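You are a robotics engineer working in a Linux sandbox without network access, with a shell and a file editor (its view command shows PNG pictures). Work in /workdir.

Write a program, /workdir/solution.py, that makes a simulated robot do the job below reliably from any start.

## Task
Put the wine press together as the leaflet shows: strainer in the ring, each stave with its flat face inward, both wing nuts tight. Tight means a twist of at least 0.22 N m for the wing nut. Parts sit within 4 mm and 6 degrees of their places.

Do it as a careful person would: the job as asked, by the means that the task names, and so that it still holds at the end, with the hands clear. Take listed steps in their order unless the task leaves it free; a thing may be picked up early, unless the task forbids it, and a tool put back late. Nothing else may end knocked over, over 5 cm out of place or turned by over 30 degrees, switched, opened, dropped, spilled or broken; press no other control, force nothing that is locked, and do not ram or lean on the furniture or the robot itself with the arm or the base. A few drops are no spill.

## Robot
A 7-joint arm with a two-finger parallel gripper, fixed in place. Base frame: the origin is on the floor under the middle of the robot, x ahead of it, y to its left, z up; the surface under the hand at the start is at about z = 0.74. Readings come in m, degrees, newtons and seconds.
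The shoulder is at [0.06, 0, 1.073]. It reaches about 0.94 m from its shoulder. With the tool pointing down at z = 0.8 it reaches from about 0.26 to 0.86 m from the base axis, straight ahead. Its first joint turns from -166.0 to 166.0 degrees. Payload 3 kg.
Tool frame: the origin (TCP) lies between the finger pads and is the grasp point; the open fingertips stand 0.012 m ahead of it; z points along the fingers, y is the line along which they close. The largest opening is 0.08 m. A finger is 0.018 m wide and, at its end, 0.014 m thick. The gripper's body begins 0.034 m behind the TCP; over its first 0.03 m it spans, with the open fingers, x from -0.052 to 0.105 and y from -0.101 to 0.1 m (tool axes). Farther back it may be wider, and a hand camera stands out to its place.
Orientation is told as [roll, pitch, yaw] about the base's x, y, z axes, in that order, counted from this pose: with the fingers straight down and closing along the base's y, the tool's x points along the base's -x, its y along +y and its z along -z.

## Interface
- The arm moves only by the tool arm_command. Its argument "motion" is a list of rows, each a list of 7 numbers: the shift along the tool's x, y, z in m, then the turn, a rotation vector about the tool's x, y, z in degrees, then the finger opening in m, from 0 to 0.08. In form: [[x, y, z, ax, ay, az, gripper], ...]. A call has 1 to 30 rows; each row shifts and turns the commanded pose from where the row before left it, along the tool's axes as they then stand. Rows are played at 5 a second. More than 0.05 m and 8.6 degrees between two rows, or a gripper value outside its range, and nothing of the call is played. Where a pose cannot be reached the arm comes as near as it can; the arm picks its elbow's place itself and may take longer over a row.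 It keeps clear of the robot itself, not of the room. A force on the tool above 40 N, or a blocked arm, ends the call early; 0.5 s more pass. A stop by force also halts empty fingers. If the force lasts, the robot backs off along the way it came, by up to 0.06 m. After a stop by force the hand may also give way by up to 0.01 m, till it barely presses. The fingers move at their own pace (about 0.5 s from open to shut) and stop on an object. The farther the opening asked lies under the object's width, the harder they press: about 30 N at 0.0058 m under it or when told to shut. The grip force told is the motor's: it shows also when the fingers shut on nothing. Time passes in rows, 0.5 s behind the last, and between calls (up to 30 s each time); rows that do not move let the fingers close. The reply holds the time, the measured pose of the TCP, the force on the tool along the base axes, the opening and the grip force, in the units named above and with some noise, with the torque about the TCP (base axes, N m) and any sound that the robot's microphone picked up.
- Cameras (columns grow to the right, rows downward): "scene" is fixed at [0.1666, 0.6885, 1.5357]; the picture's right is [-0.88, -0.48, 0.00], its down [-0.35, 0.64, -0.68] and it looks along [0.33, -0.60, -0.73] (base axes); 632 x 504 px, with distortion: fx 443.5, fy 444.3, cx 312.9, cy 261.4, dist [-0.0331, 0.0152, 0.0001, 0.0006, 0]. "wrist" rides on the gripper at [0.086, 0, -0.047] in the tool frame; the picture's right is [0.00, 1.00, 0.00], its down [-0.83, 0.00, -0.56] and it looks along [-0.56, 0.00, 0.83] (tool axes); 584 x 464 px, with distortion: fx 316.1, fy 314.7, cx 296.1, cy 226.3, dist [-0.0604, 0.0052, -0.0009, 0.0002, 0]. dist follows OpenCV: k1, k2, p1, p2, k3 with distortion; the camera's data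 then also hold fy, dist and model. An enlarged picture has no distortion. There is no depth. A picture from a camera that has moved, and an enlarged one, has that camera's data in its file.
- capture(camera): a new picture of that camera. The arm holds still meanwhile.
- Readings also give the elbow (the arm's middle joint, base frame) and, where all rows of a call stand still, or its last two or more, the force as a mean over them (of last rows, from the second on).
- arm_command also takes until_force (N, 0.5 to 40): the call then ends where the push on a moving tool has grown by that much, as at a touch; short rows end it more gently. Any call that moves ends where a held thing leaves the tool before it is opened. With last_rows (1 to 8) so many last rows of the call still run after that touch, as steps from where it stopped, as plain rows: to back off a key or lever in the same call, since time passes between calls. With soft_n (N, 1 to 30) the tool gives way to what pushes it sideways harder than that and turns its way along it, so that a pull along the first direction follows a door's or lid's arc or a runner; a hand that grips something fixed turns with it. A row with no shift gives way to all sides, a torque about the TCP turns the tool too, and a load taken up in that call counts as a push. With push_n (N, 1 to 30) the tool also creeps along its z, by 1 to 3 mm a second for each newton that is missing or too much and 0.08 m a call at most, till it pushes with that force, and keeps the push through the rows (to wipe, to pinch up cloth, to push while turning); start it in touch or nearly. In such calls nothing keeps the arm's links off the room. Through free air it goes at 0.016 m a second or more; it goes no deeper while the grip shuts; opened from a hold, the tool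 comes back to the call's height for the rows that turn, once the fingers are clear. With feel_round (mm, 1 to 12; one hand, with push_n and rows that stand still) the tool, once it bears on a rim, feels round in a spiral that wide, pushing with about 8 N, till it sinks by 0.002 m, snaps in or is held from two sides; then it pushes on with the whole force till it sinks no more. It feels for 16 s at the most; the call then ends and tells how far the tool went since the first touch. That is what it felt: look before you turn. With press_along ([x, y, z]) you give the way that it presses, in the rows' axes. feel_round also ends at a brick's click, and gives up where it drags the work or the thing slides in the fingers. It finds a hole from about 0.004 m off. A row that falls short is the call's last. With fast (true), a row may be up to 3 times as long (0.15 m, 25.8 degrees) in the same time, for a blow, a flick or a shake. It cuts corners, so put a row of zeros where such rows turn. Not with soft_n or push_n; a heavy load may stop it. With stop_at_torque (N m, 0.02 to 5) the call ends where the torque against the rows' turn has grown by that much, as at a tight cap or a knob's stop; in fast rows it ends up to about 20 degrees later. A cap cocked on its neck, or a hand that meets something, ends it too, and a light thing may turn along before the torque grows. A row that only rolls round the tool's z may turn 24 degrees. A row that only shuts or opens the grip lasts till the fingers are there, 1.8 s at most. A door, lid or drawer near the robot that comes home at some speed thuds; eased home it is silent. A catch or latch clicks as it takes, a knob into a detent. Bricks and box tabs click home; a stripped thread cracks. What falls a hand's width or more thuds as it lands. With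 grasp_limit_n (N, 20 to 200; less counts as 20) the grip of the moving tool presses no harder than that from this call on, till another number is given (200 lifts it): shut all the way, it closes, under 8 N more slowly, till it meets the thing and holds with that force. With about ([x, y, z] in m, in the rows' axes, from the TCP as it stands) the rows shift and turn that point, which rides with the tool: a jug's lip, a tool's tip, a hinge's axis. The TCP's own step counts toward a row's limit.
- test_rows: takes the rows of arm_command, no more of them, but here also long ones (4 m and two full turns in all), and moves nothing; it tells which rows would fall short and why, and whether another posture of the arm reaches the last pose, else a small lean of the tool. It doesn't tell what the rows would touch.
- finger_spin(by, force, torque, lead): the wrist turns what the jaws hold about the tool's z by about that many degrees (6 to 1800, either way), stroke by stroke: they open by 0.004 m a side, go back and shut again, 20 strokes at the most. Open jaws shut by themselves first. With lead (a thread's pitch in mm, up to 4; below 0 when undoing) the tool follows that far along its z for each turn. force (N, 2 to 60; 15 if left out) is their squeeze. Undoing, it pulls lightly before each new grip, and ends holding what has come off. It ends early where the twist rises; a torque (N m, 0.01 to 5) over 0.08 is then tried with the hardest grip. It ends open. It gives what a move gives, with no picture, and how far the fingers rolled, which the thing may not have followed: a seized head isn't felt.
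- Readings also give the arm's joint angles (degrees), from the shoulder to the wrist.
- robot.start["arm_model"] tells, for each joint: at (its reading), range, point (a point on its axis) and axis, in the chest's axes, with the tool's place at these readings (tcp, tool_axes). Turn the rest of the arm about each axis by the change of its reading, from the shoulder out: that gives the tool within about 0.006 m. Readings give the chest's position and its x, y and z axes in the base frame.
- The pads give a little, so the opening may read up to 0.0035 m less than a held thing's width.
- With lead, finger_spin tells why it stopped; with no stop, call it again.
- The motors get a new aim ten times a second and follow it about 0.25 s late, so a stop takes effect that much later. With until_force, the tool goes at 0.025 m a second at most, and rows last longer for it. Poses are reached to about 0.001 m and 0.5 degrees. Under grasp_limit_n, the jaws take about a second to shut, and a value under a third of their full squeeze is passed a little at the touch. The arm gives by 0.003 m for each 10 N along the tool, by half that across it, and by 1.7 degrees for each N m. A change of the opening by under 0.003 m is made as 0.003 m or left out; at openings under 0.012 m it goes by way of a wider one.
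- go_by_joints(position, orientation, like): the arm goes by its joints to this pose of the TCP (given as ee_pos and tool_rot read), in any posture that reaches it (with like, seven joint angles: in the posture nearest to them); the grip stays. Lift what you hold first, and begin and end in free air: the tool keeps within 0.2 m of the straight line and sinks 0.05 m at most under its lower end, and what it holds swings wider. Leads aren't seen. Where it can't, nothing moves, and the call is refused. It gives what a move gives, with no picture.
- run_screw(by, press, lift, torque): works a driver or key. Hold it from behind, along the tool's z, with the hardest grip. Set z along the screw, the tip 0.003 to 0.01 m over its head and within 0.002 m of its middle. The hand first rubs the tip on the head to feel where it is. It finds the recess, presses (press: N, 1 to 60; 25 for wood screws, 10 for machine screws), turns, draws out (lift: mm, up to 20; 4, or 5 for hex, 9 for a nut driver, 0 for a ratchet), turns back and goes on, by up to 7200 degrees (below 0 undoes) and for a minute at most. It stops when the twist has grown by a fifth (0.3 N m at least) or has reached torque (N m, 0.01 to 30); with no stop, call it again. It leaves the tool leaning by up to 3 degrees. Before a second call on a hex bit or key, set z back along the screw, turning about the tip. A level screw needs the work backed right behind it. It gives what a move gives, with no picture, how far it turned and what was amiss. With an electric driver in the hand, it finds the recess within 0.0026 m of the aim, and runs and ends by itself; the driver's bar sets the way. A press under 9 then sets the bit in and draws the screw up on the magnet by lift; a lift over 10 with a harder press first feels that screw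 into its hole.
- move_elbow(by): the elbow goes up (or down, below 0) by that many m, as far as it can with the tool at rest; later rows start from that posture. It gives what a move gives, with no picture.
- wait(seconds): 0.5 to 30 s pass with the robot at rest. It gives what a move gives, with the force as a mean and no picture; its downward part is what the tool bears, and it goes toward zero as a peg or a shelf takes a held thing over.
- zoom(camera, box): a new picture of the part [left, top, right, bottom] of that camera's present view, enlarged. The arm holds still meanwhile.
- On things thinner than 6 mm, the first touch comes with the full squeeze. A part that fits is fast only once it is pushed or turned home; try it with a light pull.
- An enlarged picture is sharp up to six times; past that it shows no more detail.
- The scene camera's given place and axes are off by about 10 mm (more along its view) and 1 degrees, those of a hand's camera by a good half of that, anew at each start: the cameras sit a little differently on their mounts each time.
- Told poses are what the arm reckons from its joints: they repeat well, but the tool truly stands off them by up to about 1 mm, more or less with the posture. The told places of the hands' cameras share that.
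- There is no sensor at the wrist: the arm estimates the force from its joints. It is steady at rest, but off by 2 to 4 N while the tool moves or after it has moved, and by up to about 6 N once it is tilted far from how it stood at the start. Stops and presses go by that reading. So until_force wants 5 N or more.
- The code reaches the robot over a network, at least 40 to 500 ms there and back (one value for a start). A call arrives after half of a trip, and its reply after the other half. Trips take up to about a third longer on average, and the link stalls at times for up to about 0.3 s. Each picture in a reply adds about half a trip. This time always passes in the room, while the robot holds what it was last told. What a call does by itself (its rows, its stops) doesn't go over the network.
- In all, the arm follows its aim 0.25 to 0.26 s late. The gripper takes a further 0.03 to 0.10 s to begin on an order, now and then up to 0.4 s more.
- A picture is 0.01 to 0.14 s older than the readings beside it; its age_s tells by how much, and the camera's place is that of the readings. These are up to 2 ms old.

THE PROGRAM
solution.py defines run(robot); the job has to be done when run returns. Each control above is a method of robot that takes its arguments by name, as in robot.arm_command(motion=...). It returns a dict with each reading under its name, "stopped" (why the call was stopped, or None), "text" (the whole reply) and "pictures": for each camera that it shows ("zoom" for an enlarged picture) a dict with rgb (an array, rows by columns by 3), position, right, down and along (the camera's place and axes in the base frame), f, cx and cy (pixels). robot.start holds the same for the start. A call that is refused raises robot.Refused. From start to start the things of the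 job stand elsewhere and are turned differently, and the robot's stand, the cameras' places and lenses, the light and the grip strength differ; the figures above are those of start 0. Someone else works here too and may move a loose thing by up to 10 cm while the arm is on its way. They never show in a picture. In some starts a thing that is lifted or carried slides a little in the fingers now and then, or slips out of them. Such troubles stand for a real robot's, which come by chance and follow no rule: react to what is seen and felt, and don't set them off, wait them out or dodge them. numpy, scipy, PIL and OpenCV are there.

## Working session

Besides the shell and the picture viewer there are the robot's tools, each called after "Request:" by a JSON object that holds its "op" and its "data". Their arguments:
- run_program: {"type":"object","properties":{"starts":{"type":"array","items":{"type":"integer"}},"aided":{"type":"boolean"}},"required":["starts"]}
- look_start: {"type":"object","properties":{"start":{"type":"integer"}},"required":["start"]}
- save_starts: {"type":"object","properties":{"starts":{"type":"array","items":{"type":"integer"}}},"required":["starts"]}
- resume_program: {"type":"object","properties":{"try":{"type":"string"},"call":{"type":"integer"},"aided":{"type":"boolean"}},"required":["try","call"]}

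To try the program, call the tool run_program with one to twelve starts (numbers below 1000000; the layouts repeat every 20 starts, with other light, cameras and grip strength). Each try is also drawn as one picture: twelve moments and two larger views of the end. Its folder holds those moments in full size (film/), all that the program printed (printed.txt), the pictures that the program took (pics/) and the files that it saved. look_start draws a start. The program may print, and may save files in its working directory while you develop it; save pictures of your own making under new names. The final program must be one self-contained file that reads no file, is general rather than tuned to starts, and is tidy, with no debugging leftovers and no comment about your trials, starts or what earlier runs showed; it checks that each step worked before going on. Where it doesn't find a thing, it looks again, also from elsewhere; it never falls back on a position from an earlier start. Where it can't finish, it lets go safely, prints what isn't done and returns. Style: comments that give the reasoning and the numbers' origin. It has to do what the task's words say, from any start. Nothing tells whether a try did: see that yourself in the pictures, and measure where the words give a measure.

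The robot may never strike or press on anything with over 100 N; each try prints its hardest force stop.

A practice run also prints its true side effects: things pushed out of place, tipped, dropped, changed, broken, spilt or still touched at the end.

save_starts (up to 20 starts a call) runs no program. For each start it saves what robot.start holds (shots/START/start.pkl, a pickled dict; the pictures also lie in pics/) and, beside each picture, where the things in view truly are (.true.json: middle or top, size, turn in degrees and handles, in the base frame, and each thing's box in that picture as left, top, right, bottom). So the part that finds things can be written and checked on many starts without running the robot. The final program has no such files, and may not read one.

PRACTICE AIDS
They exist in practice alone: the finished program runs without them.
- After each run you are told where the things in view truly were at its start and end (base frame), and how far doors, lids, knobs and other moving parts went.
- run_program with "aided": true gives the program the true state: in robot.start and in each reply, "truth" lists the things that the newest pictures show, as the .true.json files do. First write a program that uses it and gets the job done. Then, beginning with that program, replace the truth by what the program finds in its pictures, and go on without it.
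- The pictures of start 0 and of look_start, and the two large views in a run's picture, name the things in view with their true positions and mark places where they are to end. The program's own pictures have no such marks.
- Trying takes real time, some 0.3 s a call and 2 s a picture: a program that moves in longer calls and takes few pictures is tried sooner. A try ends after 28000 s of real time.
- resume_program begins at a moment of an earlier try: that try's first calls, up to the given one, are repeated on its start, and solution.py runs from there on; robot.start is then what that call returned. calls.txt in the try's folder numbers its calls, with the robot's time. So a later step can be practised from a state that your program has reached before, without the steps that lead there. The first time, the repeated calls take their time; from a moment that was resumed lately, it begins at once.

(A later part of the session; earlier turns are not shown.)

```bash
cd /workdir; cat src/d_bench.py
```

```text
# ------------------------------------------------------------- what is on the table

class Part:
    """A thing and where it is believed to be.  rests are the ways in which it can lie on the
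    table, each with the height of the section that shows best from above.  Within the radius
    blind, that section may be covered by something else."""

    def __init__(self, name, shapes, colour=None, period=0, rests=(), blind=0.0):
        self.name, self.shapes, self.round = name, shapes, shapes in (HOOP, STRAINER, STUD)
        self.points = surface(shapes)
        self.middle = (self.points.min(0) + self.points.max(0)) / 2
        self.size = norm(self.points - self.middle).max()
        cover = place([Tube(0, blind, 0, 1)], STANDING)
        self.rests = [(rest, Stencil(place(shapes, rest), height, colour, period, cover)) for rest, height in rests]
        self.pose = None
        self.carrier = None   # the part that it sits in
        self.lost = False     # it fell, and its pose is only where it began to

    def body(self):
        return place(self.shapes, self.pose)

    def cloud(self):
        return apply(self.pose, self.points)

    def centre(self):
        return apply(self.pose, self.middle)

    def root(self):
        return self.carrier.root() if self.carrier else self


def copies(part, count):
    return [copy.copy(part) for _ in range(count)]


def bodies(parts):
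    return [item for part in parts for item in part.body()]


def resting(shapes, pose):
    """A pose with the same turn in which a part lies on the plane z = 0, with its middle over the origin."""
    points = surface(shapes)
    middle = apply(pose, (points.min(0) + points.max(0)) / 2)
    return shift(-middle[0], -middle[1], -apply(pose, points)[:, 2].min()) @ pose


STANDING = np.eye(4)
# A nut lies on its hub with the wings in the air, or is tipped onto them, or stands.
NUT_RESTS = [(resting(NUT, turn(x=90)), HUB_RADIUS), (resting(NUT, turn(x=118)), 0.007), (STANDING, 0.0115)]
STAVE_RESTS = [(resting(STAVE, turn(x=roll) @ turn(y=90)), 0.006) for roll in (0, 180, 90, -90)]

# How far a thing may be off when a fit begins: a shift and a turn in level axes.
ROUGH = [0.004, 0.004, 0.0007, 0, 0, 4]   # after a stencil's match
NEAR = [0.0015, 0.0015, 0.0007, 0, 0, 1.5]   # when it has been measured before
SURE = 0.45   # agreement; a true fit gives 0.6 to 1, and a model laid on bare table 0.1 to 0.25


class Bench:
    """Finds and measures the things on the table, and keeps the hand clear of them."""

    def __init__(self, arm):
        self.arm = arm
        self.table = 0.74   # as the task tells it; the calibration measures it
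        self.tallest = STUD_TOP   # of all that has stood on it
        self.tint = None    # the table's chroma
        self.spots = []     # the points from which all of the table can be seen
        self.top = None     # the table's top, as a body
        self.fixtures = []  # a body: the leaflet's stands, and walls beside the table
        self.pan = Part("pan", PAN, "red", 180, [(STANDING, PAN_FLOOR - 0.001)], blind=RING_OUT)
        self.ring = Part("ring", RING, "grey", 0, [(STANDING, RING_HEIGHT - 0.001)])
        self.strainer = Part("strainer", STRAINER, "grey", 0, [(STANDING, 0.003)])
        self.rack = Part("rack", RACK, "wood", 180, [(STANDING, RACK_TOP - 0.001)])
        self.hoop = Part("hoop", HOOP, "red", 0, [(STANDING, HOOP_HEIGHT / 2)])
        self.crossbar = Part("crossbar", CROSSBAR, "red", 180, [(STANDING, BAR_TOP - 0.001)], blind=0.02)
        self.nuts = copies(Part("wing nut", NUT, "grey", 360, NUT_RESTS), 2)
        self.staves = copies(Part("stave", STAVE, "wood", 180, STAVE_RESTS), 12)
        self.studs = copies(Part("stud", STUD), 2)
        self.loose = [self.pan, self.rack, self.crossbar, self.hoop, self.ring, self.strainer, *self.nuts]
        self.held, self.grasp = None, None   # the part in the fingers, and its pose in the tool

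    def known(self, *but):
        if self.held:
            self.held.pose = self.arm.pose @ self.grasp
        return [part for part in self.loose + self.staves + self.studs if part.pose is not None and part not in but]

    def family(self, part):
        """A part and all that sits in it."""
        return [part] + [member for other in self.known() if other.carrier is part for member in self.family(other)]

    def put(self, part, pose):
        """Believe a part to be elsewhere, with all that sits in it."""
        for member in self.family(part)[1:]:
            member.pose = pose @ inv(part.pose) @ member.pose
        part.pose = pose

    # -- clearance

    def leeway(self, points):
        return distance(points, self.fixtures).min()

    def room(self, points, *but):
        """The least distance from points to the known things, up to 15 mm."""
        least = min(0.015, self.leeway(points))
        for part in self.known(self.held, *but):
            if part.lost:
                continue
            near = points[norm(points - part.centre()) < part.size + max(least, 0)]
            if len(near):
                least = min(least, distance(near, part.body()).min())
        return least

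    def outline(self, tool):
        """Points all over the hand and its load."""
        points = hand_points(self.arm.opening if self.held is None else round(self.arm.width, 3))
        if self.held:
            points = np.vstack([points, apply(self.grasp, self.held.points)])
        return apply(tool, points)

    def ceiling(self):
        """Above this height nothing is in the way, wherever someone may have pushed it."""
        for part in self.known(self.held):
            self.tallest = max(self.tallest, 0 if part.lost else part.cloud()[:, 2].max() - self.table)
        return self.table + self.tallest + 0.015

    def aloft(self, tool):
        """The pose over another in which the hand and its load are above the ceiling."""
        return raised(tool, tool[2, 3] + max(0, self.ceiling() - self.outline(tool)[:, 2].min()))

    def descend(self, tool, force=6.0):
        """Go straight to a pose, briskly while there is room and then by feel; True at a touch."""
        def roomy(pose):
            points = self.outline(pose)
            return points[:, 2].min() > self.table + 0.012 and self.room(points) > 0.008

        way = line(self.arm.aim, tool, 0.007)
        free = list(itertools.takewhile(roomy, way))
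        # At 0.11 m a second even a blow against something unforeseen stays well under 100 N.
        if len(free) == len(way):
            self.arm.go(tool, pace=0.022)
            return False
        if len(free) > 3:
            self.arm.go(free[-2], pace=0.022)
        return self.arm.feel(tool, force)

    def route(self, start, end):
        """Poses round the base, by way of the table's near part where the fixtures are in the way."""
        for radius in (np.inf, 0.6, 0.5, 0.4):
            A, B = drawn_in(start, radius), drawn_in(end, radius)
            way = arc(start, end) if radius == np.inf else line(start, A) + arc(A, B) + line(B, end)
            least = min(0.005, self.leeway(self.outline(start)), self.leeway(self.outline(end))) - 0.002
            if all(self.leeway(self.outline(pose)) > least for pose in way):
                return way
        raise Stuck("there is no clear way for the hand")

    def travel(self, goal):
        """Up, round the base above all the parts, and down to a pose."""
        arm = self.arm
        hang = max(pose[2, 3] - self.outline(pose)[:, 2].min() for pose in [arm.aim, *arc(arm.aim, goal)])
        start, end = (raised(pose, max(pose[2, 3], self.ceiling() + hang)) for pose in (arm.aim, goal))
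        # A row of rest at the corner keeps the lagging arm from cutting it.
        rise = line(arm.aim, start) + [start] if start[2, 3] > arm.aim[2, 3] + 0.002 else []
        if not arm.follow(rise + self.route(start, end), must=False) or arm.is_twisted():
            # By its joints the arm swings wide, so that is done higher up and well inside the table.
            A, B = (drawn_in(raised(pose, max(pose[2, 3], self.ceiling() + hang + 0.05)), 0.55) for pose in (arm.aim, end))
            arm.follow(line(arm.aim, raised(arm.aim, A[2, 3])), must=False)
            if arm.pose[2, 3] < self.ceiling() + hang - 0.01:
                raise Trouble("the arm cannot rise")
            arm.follow(line(arm.aim, A), must=False)
            arm.untwist(B)
            arm.go(end)
        if end[2, 3] > goal[2, 3] + 0.002 and self.descend(goal):
            raise Trouble("the hand met something on its way down")

    def crowding(self, tool, opening, but):
        """A cost for coming near things with the hand; it is infinite under 1.5 mm."""
        points = apply(tool, hand_points(opening))
        room = self.room(points, *but)
        if room < 0.0015 or points[:, 2].min() < self.table + 0.001:
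            return np.inf
        return 10 * (1 - room / 0.015) ** 2 + 100 * max(0, 0.05 - self.leeway(points))

    def choose(self, options, *but):
        """The cheapest of some (cost, opening, legs, ...) that is all in reach and clear.  A leg is a
        list of tool poses, which the hand enters from above and then goes through in straight lines."""
        options, ratings = list(options), {}

        def rate(measure, tool, *more):
            key = (tool.round(4) + 0.0).tobytes(), measure, more
            if key not in ratings:
                ratings[key] = measure(tool, *more)
            return ratings[key]

        def detour(tool):
            return 0.03 * turning(self.arm.aim, tool)

        def is_clear(leg, opening):
            way = [pose for pair in zip([self.aloft(leg[0]), *leg], leg) for pose in line(*pair, 0.01)]
            return all(rate(self.crowding, pose, opening, but) < np.inf for pose in way[::-1])

        # Clearance takes long to work out, so it is added only to the options that lead so far.
        queue = [(cost + sum(rate(strain, pose) for leg in legs for pose in leg) + rate(detour, legs[0][0]), 0, i)
                 for i, (cost, _, legs, *_) in enumerate(options)]
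        heapq.heapify(queue)
        asked = 0
        while queue and queue[0][0] < np.inf and asked < 30:
            total, done, i = heapq.heappop(queue)
            _, opening, legs, *_ = options[i]
            poses = [pose for leg in legs for pose in leg]
            if done < len(poses):
                heapq.heappush(queue, (total + rate(self.crowding, poses[-1 - done], opening, but), done + 1, i))
            elif all(is_clear(leg, opening) for leg in legs):
                if self.arm.reaches([p for pair in zip([self.arm.aim, *poses], poses) for p in arc(*pair)]):
                    return options[i]
                asked += 1
        raise Stuck("no pose of the hand is both in reach and clear")

    # -- looking

    def free_sight(self):
        """The line of sight, in the camera's axes, round which the held part hides least."""
        def hidden_share(sight):
            cone = sight + np.vstack([r * heading(np.arange(0, 360, 30)) for r in (0.1, 0.2, 0.3)])
            eye = self.arm.mount
            return hidden(apply(eye, 0.5 * cone), at(eye), place(self.held.shapes, self.grasp)).mean()

        sights = np.array([(0, 0, 1), (0, -0.42, 1), (0.55, -0.25, 1), (-0.55, -0.25, 1)])
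        return min(sights, key=hidden_share) if self.held else sights[0]

    def look_at(self, point, yaw=None, pitch=34, height=0.0):
        """Bring a point into plain view, from as low as is safe."""
        options, sight = [], self.free_sight()
        for tilt in (pitch, pitch - 15, pitch - 30, pitch + 15):
            low = self.ceiling() - self.outline(hand_down([0, 0, 0], 0, tilt))[:, 2].min()
            for turned in range(-180, 180, 30):
                way = turned + (bearing(point - SHOULDER) if yaw is None else yaw)
                cost = 0.5 * abs(tilt - pitch) + (0 if yaw is None else 0.5 * abs(turned))
                options.append((cost, self.arm.opening, [[self.arm.view(point, way, tilt, max(low, height), sight)]]))
        self.travel(self.choose(options)[2][0][0])
        self.arm.rest()

    def picture_of(self, part, margin=0.008):
        self.known()
        points = part.cloud()[::3]
        return self.arm.picture(np.vstack([points + margin * d for d in (*np.eye(3), *-np.eye(3))]))

    def fitted(self, part, pose, spread, *pictures, frame=None):
        """(agreement, pose) for a part near some pose."""
        frame = level(apply(pose, part.middle), yaw_of(pose)) if frame is None else frame
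        others = bodies(other for other in self.known(*self.family(part)) if not other.lost)
        others += moved(bodies(self.family(part)[1:]), pose @ inv(part.pose)) if part.pose is not None else []
        motion, share = fit(pictures, place(part.shapes, pose), frame, np.multiply(spread, [1] * 5 + [not part.round]),
                            others)
        return share, motion @ pose

    def measure(self, part, spread):
        """Fit a part to a picture; it is moved only if the picture bears it out."""
        share, pose = self.fitted(part, part.pose, spread, self.picture_of(part, 0.005 + 2 * max(spread[:3])))
        if share > SURE:
            self.put(part, pose)
        return share > SURE

    def guesses(self, part, picture, centre, radius):
        """(score, pose) for what looks like a part in a picture and lies clear of the other parts."""
        if self.held:
            picture = copy.copy(picture)
            picture.screen = picture.screen + self.held.body()
        found = [(score, spot @ rest) for rest, stencil in part.rests
                 for score, spot in stencil.matches(picture, self.tint, centre, radius) if score > 0.25]
        twins = [other.centre() for other in self.known(part) if other.shapes is part.shapes]
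        larger = [other for other in self.known(*self.family(part)) if other.size > part.size and other is not self.held]
        return sorted([(score, pose) for score, pose in found
                       if all(norm(apply(pose, part.middle) - twin) > 0.012 for twin in twins)
                       and all(norm((apply(pose, part.middle) - other.centre())[:2]) > 0.4 * other.size
                               for other in larger)], key=lambda guess: -guess[0])

    def identify(self, part, pose, spread=ROUGH):
        """Look closely where a part seems to be; True if it is there."""
        self.put(part, pose)
        self.fill_rack()
        self.look_at(part.centre())
        picture = self.picture_of(part, 0.03)
        trials = [(0, pose)]
        for _, guess in self.guesses(part, picture, np.r_[part.centre()[:2], self.table], 0.03):
            if part is self.pan:
                guess = self.with_spout(guess, picture)
            elif part is self.rack:
                guess = min(guess, guess @ turn(z=180), key=lambda T: abs(wrap(yaw_of(T) - yaw_of(pose))))
            for yaw in (0, 10, 20) if part is self.ring else (0,):   # the stencil does not tell the slots
                trials.append(self.fitted(part, swung(guess, apply(guess, part.middle), yaw),
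                                          self.play_of(part, guess, spread), picture))
        share, pose = max(trials, key=lambda trial: trial[0])
        self.put(part, pose)
        if share > SURE:
            part.lost = False
        return share > SURE

    @staticmethod
    def play_of(part, pose, spread):
        """A lying nut can rock on its hub, and a stave has play in its hole."""
        if part.shapes is NUT:
            return np.add(spread, [0, 0, -0.0004, 2, 7, 2] if lean_of(pose) > 45 else [0, 0, -0.0004, 0, 0, 4])
        return np.add(spread, [0, 0, 0, 1, 1, 0]) if part.shapes is STAVE else spread

    def with_spout(self, pose, picture):
        """Of the pan's two ways round, the one that has red paint where the spout belongs."""
        def paint(way):
            patch = apply(way, SPOUT + np.stack(np.meshgrid([-0.004, 0, 0.004], [-0.01, -0.005, 0], [0]), -1)[:, :, 0])
            return material("red", chroma(picture.sample(picture.project(patch))) - self.tint).mean()
        return max(pose, pose @ turn(z=180), key=paint)

    def overview(self, spot):
        """A wide picture from half a metre over a point of the table."""
        self.look_at(spot, bearing(spot - SHOULDER), height=self.table + 0.42)
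        return self.arm.picture()

    def find(self, part, spread=ROUGH):
        """Measure a part: where it was, else round there, else anywhere on the table."""
        before = part.pose
        if before is not None and not part.lost and self.identify(part, before, spread):
            return
        spots = self.spots
        if before is not None:
            near = np.r_[part.centre()[:2], self.table]
            spots = [near] + sorted(spots, key=lambda spot: norm(spot - near))
        for spot in spots:
            for _, pose in self.guesses(part, self.overview(spot), spot, 0.42)[:3]:
                if part is self.rack and before is not None and abs(wrap(yaw_of(pose) - yaw_of(before))) > 90:
                    pose = pose @ turn(z=180)   # the rack is alike both ways round, but its staves are not
                if norm(at(pose)[:2] - SHOULDER[:2]) < 0.9 and self.identify(part, pose, spread):
                    return
        if before is not None:
            self.put(part, before)
        raise Trouble(f"the {part.name} is nowhere to be seen")

    def review(self):
        """Check the tall things in view before the hand goes down among them.  False if one was not
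        where it had been, and the arm has gone to look for it."""
        picture = self.arm.picture()
        for part in (self.pan, self.rack, self.crossbar):
            if part in self.known(self.held) and part.carrier is None and not part.lost:
                points = part.cloud()[::5]
                covered = hidden(points, picture.eye, picture.screen + bodies(self.known(*self.family(part))))
                in_view = np.mean(picture.inside(picture.project(points), 10) & ~covered) > 0.75
                if in_view and self.fitted(part, part.pose, NEAR, picture)[0] < SURE:
                    before = part.pose
                    self.find(part)
                    if norm(part.cloud() - apply(before, part.points)).max() > 0.004:
                        return False
        return True

    # -- first steps

    def survey(self):
        """Look over the table and note where the parts seem to be.  The fixed camera is too coarse
        for them, but it is aimed at the work place."""
        scene = Picture(self.arm.robot.start["pictures"]["scene"])
        middle = bearing(apply(scene.pose, [0, 0, (self.table - scene.eye[2]) / scene.pose[2, 2]]) - SHOULDER)
        # A picture spans 70 degrees of the arm's round, so that the first three overlap by half and
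        # reach to the table's sides.  The others give a second look.
        self.spots = [np.r_[(SHOULDER + radius * heading(np.clip(middle + side, -150, 150)))[:2], self.table]
                      for side, radius in ((-36, 0.54), (0, 0.54), (36, 0.54), (18, 0.62), (-18, 0.62))]
        views = [(self.overview(spot), spot) for spot in self.spots[:3]]
        flats = [flat_view(picture, spot, 0.15, 0.01) for picture, spot in views]
        self.tint = np.median(np.vstack([chroma(colours[seen]) for colours, seen, _ in flats]), 0)
        self.map_table(views, middle)
        self.map_stands()
        for part in self.loose:
            found = [guess for picture, spot in views for guess in self.guesses(part, picture, spot, 0.42)[:1]]
            part.pose = max(found, key=lambda guess: guess[0], default=(0, None))[1]
        self.fill_rack()

    def map_table(self, views, ahead):
        """Find the table's edges.  What stands beside it is not known, so the hand may pass its sides
        by 6 cm at most."""
        bare = []
        for picture, spot in views:
            colours, seen, points = flat_view(picture, spot, 0.6, 0.008)
            # The floor can be of the table's hue, but it is much lighter.
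            light = colours.mean(-1) - np.median(colours[seen & (norm(points - spot) < 0.2)].mean(-1))
            like = seen & (norm(chroma(colours) - self.tint) < 0.07) & (light < 0.4)
            _, labels, stats, _ = cv2.connectedComponentsWithStats(
                cv2.morphologyEx(like.astype(np.uint8), cv2.MORPH_OPEN, np.ones((3, 3))))
            bare.append(points[labels == 1 + stats[1:, cv2.CC_STAT_AREA].argmax()])
        bare = np.vstack(bare)
        frame = level(UP * self.table, ahead + wrap(cv2.minAreaRect(bare[:, :2].astype(np.float32))[2] - ahead, 90))
        (near, right, _), (far, left, _) = np.percentile(apply(inv(frame), bare), [0.2, 99.8], axis=0)
        self.top = place([box(near, far, right, left, -1, 1)], frame)
        self.fixtures = place([box(-2, 2, left + 0.06, 3, -1, 2), box(-2, 2, -3, right - 0.06, -1, 2)], frame)

    def map_stands(self):
        """Find the leaflet's stands by the straight edge of card at their feet.  They face the robot's
        side of the table, or have their backs to it."""
        ahead = yaw_of(self.top[0][1])
        back = np.r_[(SHOULDER + 0.8 * heading(ahead))[:2], self.table]
        self.look_at(back, ahead, 5, self.table + 0.42)
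        picture, askew, feet = self.arm.picture(), turn(z=ahead - 40), []
        stencil = Stencil(place(STAND_FOOT, askew), 0.005, "grey", 80, place(BEHIND_FOOT, askew), 0.005)
        for score, pose in stencil.matches(picture, self.tint, back, 0.6, 4):
            foot = pose @ askew
            if score > 0.45 and self.leeway(at(foot)) > 0.15 and all(norm(at(foot) - other) > 0.35 for other in feet):
                colours, seen, points = flat_view(picture, at(foot), 0.25, 0.005)
                colours = colours[seen & (distance(points, place(STAND_FOOT, foot @ shift(0.03, 0, -0.005))) < 0)]
                printed = np.sum(chroma(colours)[:, 0] > self.tint[0] + 0.1) > 40   # its drawings are red and brown
                self.fixtures += place(STANDS[printed], foot)
                feet.append(at(foot))

    def calibrate(self):
        """The camera sits some millimetres off its told place.  The ring has sharp edges, and seen
        from all sides it has to be in one place, which tells that error and the table's height."""
        unknown = [0.004, 0.004, 0.004, 0.7, 0.7, 3]
        self.find(self.ring, unknown)
        pictures, poses = [], []
        for yaw, pitch in ((-80, -5), (0, 45), (20, -10), (95, 0), (180, 0)):
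            self.look_at(self.ring.centre(), bearing(self.ring.centre() - SHOULDER) + yaw, pitch)
            picture = self.picture_of(self.ring, 0.015)
            share, pose = self.fitted(self.ring, self.ring.pose, unknown, picture)
            if share > 0.7:
                pictures.append(picture)
                poses.append(pose)
        if len(pictures) < 4:
            raise Trouble("the ring was not to be seen from enough sides")
        correction, pose, wander = solve_camera(pictures, RING, poses, self.table)
        if wander > 0.001:
            raise Trouble("the ring did not stay where it was")
        self.arm.correction, self.ring.pose, self.table = correction, pose, pose[2, 3]
        self.arm.match_frames(pictures)
        for part in self.loose:
            if part.pose is not None:
                self.put(part, shift(z=self.table - part.cloud()[:, 2].min()) @ part.pose)

    def fill_rack(self):
        for stave, hole in zip(self.staves, RACK_HOLES):
            if self.rack.pose is not None and stave.pose is None:
                stave.pose, stave.carrier = self.rack.pose @ hole, self.rack

    def count_staves(self):
        """Find the rack, and see from the side which way the staves in it face."""
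        self.find(self.rack)
        ways = [yaw_of(self.rack.pose) + side for side in (90, -90)]
        self.look_at(self.rack.centre() + UP * 0.06,
                     min(ways, key=lambda way: abs(wrap(way - bearing(self.rack.centre() - SHOULDER) - 20))), 10)
        picture = self.picture_of(self.rack, 0.06)
        leads = np.array([self.lead_of_other_face(stave, picture) for stave in self.staves])
        for stave, lead in zip(self.staves, leads):
            if lead + leads.mean() > 0:   # where one is hard to make out, its fellows speak for it
                stave.pose = stave.pose @ turn(z=180)

    def lead_of_other_face(self, stave, picture):
        """How much better a stave fits a picture when it is turned about."""
        spread = [0.0007, 0.0007, 0.0005, 0.7, 0.7, 1]
        this, other = (self.fitted(stave, stave.pose @ turn(z=yaw), spread, picture)[0] for yaw in (0, 180))
        return other - this
```

```bash
cd /workdir; cat src/e_handler.py src/f_nuts.py
```

```text
# ------------------------------------------------------------------- pick and place

class Seat:
    """Where a part is to go.

    poses are in the carrier's axes, or in the base frame if there is none, and any of them will do.
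    entry is how far above its seat the part meets the rim that guides it.  drops are the heights at
    which it may be let go, and twist is how far it has to be turned clockwise before that.  vantage
    is the step of the tool that brings the seat into sight where the part hides it."""

    def __init__(self, carrier, poses, entry=0.0, drops=(0.0,), twist=0, costs=None, vantage=(0, 0, 0)):
        self.carrier, self.poses, self.entry, self.drops, self.twist = carrier, poses, entry, drops, twist
        self.costs, self.vantage = costs or [0] * len(poses), shift(*vantage)

    def placed(self, pose):
        return self.carrier.pose @ pose if self.carrier else pose

    def ways(self, grasp):
        """(cost, legs, seat pose, drop) for each way to set in a part that is held so."""
        for (pose, cost), drop in itertools.product(zip(self.poses, self.costs), self.drops):
            goal = self.placed(pose)
            tool = shift(z=drop) @ goal @ inv(grasp)
            if tool[2, 2] > -0.45:
                continue
            turned = [swung(tool, at(goal), -angle) for angle in range(self.twist, 0, -25)]
            yield cost + 500 * drop, [[tool, *turned[::-1]]], pose, drop

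    def miss(self, part):
        """The shift from the nearest seat pose to a part, and the angle between the two."""
        errors = [(part.centre() - apply(self.placed(pose), part.middle), as_step(inv(self.placed(pose)) @ part.pose))
                  for pose in self.poses]
        return min(((gap, norm(d[3:5] if part.round else d[3:])) for gap, d in errors),
                   key=lambda error: norm(error[0]) + 0.001 * error[1])


def turns(pose, period):
    return [pose @ turn(z=yaw) for yaw in range(0, 360, period)]


# A grip is (cost, opening, width of the part, tool pose in the part's axes).

def wall_grips(radius, width, top):
    """On a ring's wall, between two slots.  It takes 10 mm of wall to keep the far side from sagging."""
    return [(abs(pitch), width + 0.014, width,
             turn(z=angle) @ hand_down([radius, 0, top + FINGERTIP - 0.01], yaw, pitch))
            for angle in range(15, 360, 30) for yaw in (90, -90) for pitch in (0, 12)]


def stave_grip(yaw, pitch, depth):
    """The fingertips' lowest corner is depth under the top, and the pads' middle on the stave's axis."""
    hand = hand_down([0, 0, 0], yaw, pitch)
    corner = FINGERTIP * np.cos(np.radians(pitch)) + 0.009 * abs(np.sin(np.radians(pitch)))
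    return shift(*-0.006 * hand[:2, 2], STAVE_LENGTH - depth + corner) @ hand


RING_GRIPS = wall_grips((RING_IN + RING_OUT) / 2, RING_OUT - RING_IN, RING_HEIGHT)
HOOP_GRIPS = wall_grips((HOOP_IN + HOOP_OUT) / 2, HOOP_OUT - HOOP_IN, HOOP_HEIGHT)
STRAINER_GRIPS = [(0, 0.035, 0.018, hand_down([0, 0, KNOB_TOP - 0.005], yaw, pitch))
                  for yaw in range(0, 360, 30) for pitch in (0, -12, 12, 25)]
CROSSBAR_GRIPS = [(0, 0.04, 0.02, hand_down([0, 0, HANDLE_HEIGHT], yaw, pitch)) for yaw in (0, 180) for pitch in (0, -8, 8)]
# Across its thickness, above the step, a stave can be set in between its neighbours.  Across its
# width, the fingers have to stay above them.
STAVE_GRIPS = [(cost + 0.1 * abs(pitch), width + 0.008, width, stave_grip(yaw + half, pitch, depth))
               for cost, width, yaw, depth in ((0, 0.01, 90, 0.013), (12, 0.0238, 0, 0.016), (20, 0.0238, 0, 0.009))
               for half in (0, 180) for pitch in range(-60, 61, 10)]

IN_HAND = [0.0015, 0.0007, 0.002, 1.5, 2.5, 1.5]   # how far a part may shift and turn in the fingers
# Where to try when a part lands on the rim of its seat.  The seats take a part from about 1.3 mm off.
SEARCH = [np.zeros(3)] * 2 + [radius * heading(angle) for radius in (0.0012, 0.0024) for angle in (0, 180, 60, 240, 120, 300)]


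class Handler(Bench):
    """Takes parts, carries them, and sets them in by sight and by feel."""

    def __init__(self, arm):
        super().__init__(arm)
        self.hold_width = 0.0
        self.vacated = []   # spots of the table that parts were taken from

    def is_vacant(self, spot, radius):
        disc = spot + UP * 0.015 + np.vstack([r * heading(np.arange(0, 360, 15)) for r in steps(0, radius, 0.01)])
        return self.room(disc) > 0.012

    def sight(self, part):
        """Measure a part from where the hand is; False if it is not there."""
        before = part.pose
        spread = NEAR if part.carrier else np.multiply(NEAR, [2, 2, 1, 1, 1, 2])
        if not self.measure(part, self.play_of(part, before, spread)):
            return False
        # The ring has 1.5 mm of play in the pan; what has moved it farther has moved the whole press.
        return part is not self.ring or part.carrier is None or norm((at(part.pose) - at(self.pan.pose))[:2]) < 0.003

    def take(self, part, grips, seat):
        """Pick a part up, in a grip with which it can be set into a seat."""
        if part.pose is None or part.lost:
            self.find(part)
        for _ in range(4):
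            options = []
            for grip in grips:
                tool = part.pose @ grip[3]
                if tool[2, 2] < -0.45:
                    leg = [tool @ shift(z=-0.08), tool]
                    options += [(grip[0] + cost, grip[1], [leg, *legs], grip) for cost, legs, *_ in seat.ways(inv(grip[3]))]
            _, self.arm.opening, ((approach, _), *_), (_, _, width, hold) = self.choose(options, part)
            self.travel(self.aloft(approach))
            self.arm.rest()
            here, before = self.arm.aim, part.pose
            if not self.review():
                continue
            if self.arm.aim is not here:
                self.travel(here)
                self.arm.rest()
            if not self.sight(part):
                self.find(part.root())
            elif norm(part.cloud() - apply(before, part.points)).max() < 0.006:
                break
        else:
            raise Trouble(f"the {part.name} is not where it seems to be")
        if any(self.descend(part.pose @ hold @ shift(z=-back)) for back in (0.08, 0.035)):
            raise Trouble(f"the hand met something on its way to the {part.name}")
        self.arm.rest()
        if not self.sight(part):
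            raise Trouble(f"the {part.name} is no longer where it was")
        tool = part.pose @ hold
        self.arm.go(tool @ shift(z=-0.028))
        if self.descend(tool) and norm(at(self.arm.pose) - at(tool)) > 0.002:
            raise Trouble(f"the hand met something on its way to the {part.name}")
        self.arm.grip(0.0)
        # The pads give, so that the opening may read up to 3.5 mm under the width.
        if not width - 0.0035 < self.arm.width < width + 0.0035:
            self.arm.grip(width + 0.008)
            raise Trouble(f"the fingers did not close on the {part.name}")
        self.held, self.grasp, self.hold_width = part, inv(self.arm.pose) @ part.pose, self.arm.width
        # The fingers centre the part between them.
        self.grasp = shift(y=-apply(self.grasp, at(hold))[1]) @ self.grasp
        part.carrier = None
        if part.size > 0.04 and part.shapes is not STAVE:
            self.vacated.append(np.r_[part.centre()[:2], self.table])
        self.arm.go(raised(self.arm.aim, self.arm.aim[2, 3] + 0.024), pace=0.012)

    def check_hold(self):
        """See how the part hangs in the fingers now."""
        part = self.held
        if self.arm.width < 0.002:
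            raise Trouble(f"the {part.name} has slipped out of the fingers")
        picture = self.picture_of(part, 0.012)
        # The pads lie flat on a stave, so that it can only slide and pivot between them.
        spread = np.multiply(IN_HAND, [1, 1, 1, 0.15, 1, 0.15] if part.shapes is STAVE else 1)
        trials = [self.fitted(part, part.pose, spread, picture, frame=self.arm.pose)]
        for pivot in (0, 10, -10, 20, -20):
            if max(share for share, _ in trials) < 0.7:
                trials.append(self.fitted(part, self.arm.pose @ turn(y=pivot) @ self.grasp,
                                          spread * [3, 1, 3, 2, 2, 1], picture, frame=self.arm.pose))
        share, pose = max(trials, key=lambda trial: trial[0])
        if share > SURE:
            self.grasp = inv(self.arm.pose) @ pose
        self.known()

    def bring(self, seat):
        """Carry the held part over its seat and measure both; returns the seat pose and the drop."""
        for _ in range(4):
            _, _, ((tool, *_),), pose, drop = self.choose((cost, round(self.hold_width + 0.006, 3), *more)
                                                          for cost, *more in seat.ways(self.grasp))
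            self.travel(self.aloft(tool @ seat.vantage))
            self.arm.rest()
            self.check_hold()
            here = self.arm.aim
            if not self.review():
                continue
            if self.arm.aim is not here:
                self.travel(here)
                self.arm.rest()
            if seat.carrier is None or self.sight(seat.carrier):
                return pose, drop
            self.find(seat.carrier.root())
        raise Trouble(f"the {seat.carrier.name} is not where it seems to be")

    def set_in(self, seat, holds=None):
        """Lower the held part into its seat, trying round about if it lands on the rim.  holds is
        the test of whether it is in, where its height does not tell."""
        pose, drop = self.bring(seat)
        part = self.held

        def tool_at(height, offset=(0, 0, 0)):
            goal = seat.placed(pose)
            if part.round:
                goal = goal @ turn(z=yaw_of(inv(goal) @ self.arm.pose @ self.grasp))
            return shift(*offset) @ shift(z=height) @ goal @ inv(self.grasp)

        for offset in SEARCH:
            # From just over the rim both are measured again, in the posture that counts.
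            hover = tool_at(seat.entry + 0.007) @ seat.vantage
            self.arm.go(raised(tool_at(0) if hover[2, 3] > self.arm.aim[2, 3] else hover,
                               max(hover[2, 3], self.arm.aim[2, 3])))
            if self.descend(hover):
                raise Trouble(f"the {part.name} met something on its way down")
            self.arm.rest()
            self.check_hold()
            if seat.carrier and not self.sight(seat.carrier):
                raise Trouble(f"the {seat.carrier.name} is no longer where it was")
            self.arm.go(raised(tool_at(0, offset), self.arm.aim[2, 3] - 0.003))
            self.descend(tool_at(drop or -0.002, offset))
            height = self.arm.pose[2, 3] - tool_at(0)[2, 3]
            if drop + 0.002 < height < seat.entry - 0.004:   # past the rim, and held up by friction
                self.arm.feel(tool_at(drop or -0.002, offset), 10)
            self.arm.rest()
            if holds:
                if holds(height):
                    return
            else:
                self.check_hold()   # on a rim it may have given way in the fingers
                gap, angle = seat.miss(part)
                if gap[2] < max(drop + 0.003, seat.entry / 2) and angle < 5:
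                    return
            self.arm.go(raised(self.arm.aim, max(self.arm.aim[2, 3] + 0.005, tool_at(seat.entry + 0.005)[2, 3])),
                        pace=0.01)
        raise Trouble(f"the {part.name} does not go in")

    def let_go(self, clear=0.007):
        """Open the fingers just clear of the part and back away from it."""
        part = self.held
        self.known()
        self.held = None
        self.arm.grip(round(self.hold_width + clear, 3))
        self.arm.go(raised(self.arm.aim, self.arm.aim[2, 3] + 0.03), pace=0.015)
        return part

    def recover(self):
        """After a trouble: note what has fallen, and get clear of whatever was touched."""
        self.arm.rest()
        if self.held and self.arm.width < 0.002:
            part, self.held = self.held, None
            part.pose, part.lost = level([*at(self.arm.pose)[:2], self.table]) @ part.rests[0][0], True
        self.arm.play(line(self.arm.aim, raised(self.arm.aim, self.arm.aim[2, 3] + 0.03), 0.01))

    def press(self, point, depth, force):
        """Push down on a point with the shut fingertips, by depth at most."""
        tips = [hand_down(point, yaw, pitch) @ shift(z=-FINGERTIP) for yaw in range(0, 360, 15) for pitch in (0, 10, -10)]
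        _, self.arm.opening, ((above,),) = self.choose((0, 0.0, [[shift(z=0.006) @ tip]]) for tip in tips)
        self.travel(above)
        self.arm.feel(shift(z=-0.006 - depth) @ above, force)
        self.arm.go(above)


# ------------------------------------------------------------------------ wing nuts

THREAD_PITCH = 0.00125   # an 8 mm thread
TIGHT = 0.36             # N m; 0.22 is asked, and the arm's estimate may be off by 0.1
WEDGE_FORCE = 20         # N, the softest grip there is; behind the wings it makes 0.5 to 0.6 N m

# Across the wings' tips, from any side.  The pads' ends pass the tips' middle by 5 mm, or by less
# where the table is in the way.
NUT_GRIPS = [(cost, 0.058, 2 * WING_REACH, hand_down([0, 0, WING_MIDDLE], yaw, pitch) @ shift(z=-back))
             for cost, back in ((0, 0.0065), (6, 0.009), (15, 0.011)) for yaw in (90, -90)
             for pitch in range(-120, 121, 10)]


def crank_pose(hub, angle, yaw, side, wrist):
    """The pose in which one finger of the open hand bears on the wing that points along angle.

    hub is the point of the stud's axis at the fingertip's height.  The hand keeps its yaw, and the
    wrist stays where it is, a level offset from the axis, so that only the finger circles."""
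    half = np.array([0.00875, 0.00675, 0])   # of the fingertip's section
    along, ahead = heading(angle - yaw), heading(angle - yaw - 90)
    # The fingertip's leading corner pushes 17 mm from the axis.  It changes over to the next
    # corner a little before the wing is parallel to the side between them.
    corner = half * np.tanh(3 * heading(angle - yaw - 100))
    middle = (0.017 - corner @ along) * along - (WING_HALF + half @ np.abs(ahead)) * ahead
    tip = hub + apply(turn(z=yaw), middle)
    back = hub + wrist + UP * (WRIST + FINGERTIP) - tip
    lean = np.degrees(np.cross(UP, back / norm(back)))
    return shift(*tip) @ turn(*lean) @ hand_down([0, 0, 0], yaw) @ shift(0, -side * (0.04 + half[1]), -FINGERTIP)


class NutFitter(Handler):
    """The crossbar's handle leaves the hand a third of a turn at most.  So a nut is started on its
    stud in the fingers, run down with one fingertip, and tightened in the fingers again."""

    def sight(self, part):
        if part in self.studs:   # alone it has too few edges to be told from its own thread
            return super().sight(self.crossbar) and self.measure(part, [0.001, 0.001, 0, 0, 0, 0])
        seen = super().sight(part)
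        if part in self.nuts and lean_of(part.pose) > 45:
            # However it has rocked, the fingers take it level, or the lower one would meet the table.
            part.pose = part.pose @ turn(z=np.degrees(np.arctan(-part.pose[2, 0] / part.pose[2, 1])))
        return seen

    def stand_up(self, nut):
        """Set a lying nut down so nearly upright that it falls on its base: from 30 degrees it does.
        Where the arm cannot do that, lay it down elsewhere for another go."""
        own = np.r_[nut.centre()[:2], self.table]
        leaning = {lean: resting(NUT, turn(x=lean)) for lean in (15, -15, 28, -28, 90, -90)}
        poses, costs = [], []
        for spot in [own] + [spot for spot in self.vacated if self.is_vacant(spot, 0.05)]:
            for yaw, lean in itertools.product(range(0, 360, 30), leaning):
                poses.append(level(spot, yaw) @ leaning[lean])
                costs.append((100 if abs(lean) == 90 else 0.3 * abs(lean)) + 5 * (spot is not own)
                             + 100 * (abs(lean) == 90 and spot is own))
        seat = Seat(None, poses, costs=costs)
        if self.held is not nut:
            self.take(nut, NUT_GRIPS, seat)
        self.set_in(seat)
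        self.let_go(0.012)
        self.find(nut)

    def start_nut(self, nut, stud):
        seat = Seat(stud, turns(shift(z=-0.003), 15), 0.003, twist=50)
        for _ in range(4):
            if self.held is nut and any(seat.ways(self.grasp)) or self.held is None and lean_of(nut.pose) < 20:
                break
            self.stand_up(nut)
        if self.held is not nut:
            self.take(nut, NUT_GRIPS, seat)
        self.set_in(seat, lambda height: height < 0.0025 and self.thread_takes(seat.twist))
        self.let_go(0.012)
        nut.carrier = stud

    def thread_takes(self, twist):
        """Turn the held nut with a light push; True if it then withstands a light pull."""
        pushed, axis = shift(z=-0.0008) @ self.arm.aim, at(self.arm.pose @ self.grasp)
        turned = [swung(pushed, axis, -angle) for angle in np.linspace(0, twist, 11)[1:]]
        if not self.arm.play(turned):
            raise Trouble("the wing nut would not turn")
        self.arm.rest()
        height = self.arm.pose[2, 3]
        self.arm.play(line(self.arm.aim, shift(z=0.005) @ self.arm.aim, 0.001), until_force=5)
        self.arm.rest()
        if self.arm.pose[2, 3] - height > 0.0025:
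            self.arm.go(raised(self.arm.aim, height + 0.008))
            self.arm.go(raised(pushed, height + 0.008))
            return False
        self.arm.go(raised(self.arm.aim, height))
        return True

    def see_nut(self, nut, stud, yaw):
        """Measure a nut on its stud, with the wings near yaw; returns the gap under it."""
        self.arm.opening = 0.08
        self.look_at(at(stud.pose), None, 15)
        if not self.sight(self.crossbar):
            self.find(self.pan)
        nut.pose = level([*at(stud.pose)[:2], nut.pose[2, 3]], yaw)
        picture = self.picture_of(nut, 0.015)
        share, pose = max((self.fitted(nut, nut.pose @ turn(z=more), [0.001, 0.001, 0.0015, 0, 0, 12], picture)
                           for more in (0, -30, 30, 60, -60, 90)), key=lambda trial: trial[0])
        if share < SURE:
            nut.carrier, nut.lost = None, True
            raise Trouble("the wing nut is not on its stud")
        nut.pose = pose
        return pose[2, 3] - self.crossbar.pose[2, 3] - BAR_TOP

    def crank(self, nut, angle):
        """Push a wing round by an angle; False if it met resistance before that."""
        def pose(turned, setting):
            hub = at(nut.pose) + UP * (0.0155 - THREAD_PITCH * max(turned, 0) / 360)
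            return crank_pose(hub, yaw_of(nut.pose) - turned, *setting)

        outward = bearing(nut.centre() - self.pan.centre())
        # The last turn is the lowest, where the handle is most in the way.
        options = [(100 * norm(wrist), 0.08, [[pose(angle - back, setting) for back in range(360, 0, -45)]], setting)
                   for yaw in range(0, 360, 15) for side in (1, -1)
                   for wrist in [apply(turn(z=outward), [out, across, 0]) for out in (0.03, 0.06, 0, -0.04, -0.08)
                                 for across in (0, 0.06, -0.06, 0.12, -0.12)]
                   for setting in [(outward + yaw, side, wrist)]]
        _, self.arm.opening, _, setting = self.choose(options, nut, nut.carrier, self.pan)
        first = pose(-35, setting)   # well behind the wing
        self.travel(shift(z=0.02) @ first)
        if self.arm.feel(first):
            raise Trouble("the finger did not get in behind the wing")
        turned = np.arange(-20, angle + 20, 20)
        poses = [pose(t, setting) for t in turned]
        done = self.arm.play(poses, until_force=9)
        self.arm.go(raised(self.arm.aim, self.arm.aim[2, 3] + 0.02))
        reached = turned[np.argmin([norm((at(p) - at(self.arm.pose))[:2]) for p in poses])]
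        return done, yaw_of(nut.pose) - reached

    def tighten(self, nut):
        """Shut the fingers aslant behind the wings, which drives them on by up to 20 degrees; returns
        the torque that took.  The arm is at rest meanwhile, when its reading is at its best."""
        options = []
        for half, lean, way in itertools.product((0, 180), range(0, 48, 8), range(0, 360, 30)):
            # From 32 degrees behind, the fingers' edges meet the wings just inside their tips.  A
            # leaning finger is broader.
            hand = turn(*lean * heading(way)) @ hand_down([0, 0, 0], yaw_of(nut.pose) + half - 90 + 32 + 0.4 * lean)
            tool = shift(*at(nut.pose) + 0.016 * UP) @ hand @ shift(z=-0.004)
            options.append((0.2 * lean, 0.054, [[tool @ shift(z=-0.07), tool]]))
        _, opening, ((approach, tool),) = self.choose(options, nut)
        self.arm.opening = opening
        self.travel(approach)
        if self.descend(tool):
            self.arm.play(line(self.arm.aim, approach, 0.01))
            raise Trouble("the fingers did not get round the wing nut")
        torques = []
        for width, limit in ((opening, 200), (0.0, WEDGE_FORCE), (opening, 200)):
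            self.arm.grip(width, limit)
            self.arm.rest()
            torques.append(self.arm.reply["ft_torque"][2])
        self.arm.go(approach, pace=0.015)
        return torques[1] - (torques[0] + torques[2]) / 2

    def fit_nut(self, stud):
        nut = next((nut for nut in self.nuts if nut.carrier is stud), None)
        if nut is None:
            nut = self.held or next(nut for nut in self.nuts if nut.carrier is None)
            if self.held is None:
                self.find(nut)
            self.start_nut(nut, stud)
        yaw, loose = yaw_of(nut.pose), True
        for _ in range(16):
            gap = self.see_nut(nut, stud, yaw)
            if loose or gap > 0.0015:
                loose, yaw = self.crank(nut, 360 * np.clip(gap / THREAD_PITCH + 1, 2, 4))
            else:
                torque = self.tighten(nut)
                if torque > TIGHT:
                    return
                loose, yaw = torque < 0.08, yaw_of(nut.pose) - 15
        raise Trouble("the wing nut does not get tight")
```

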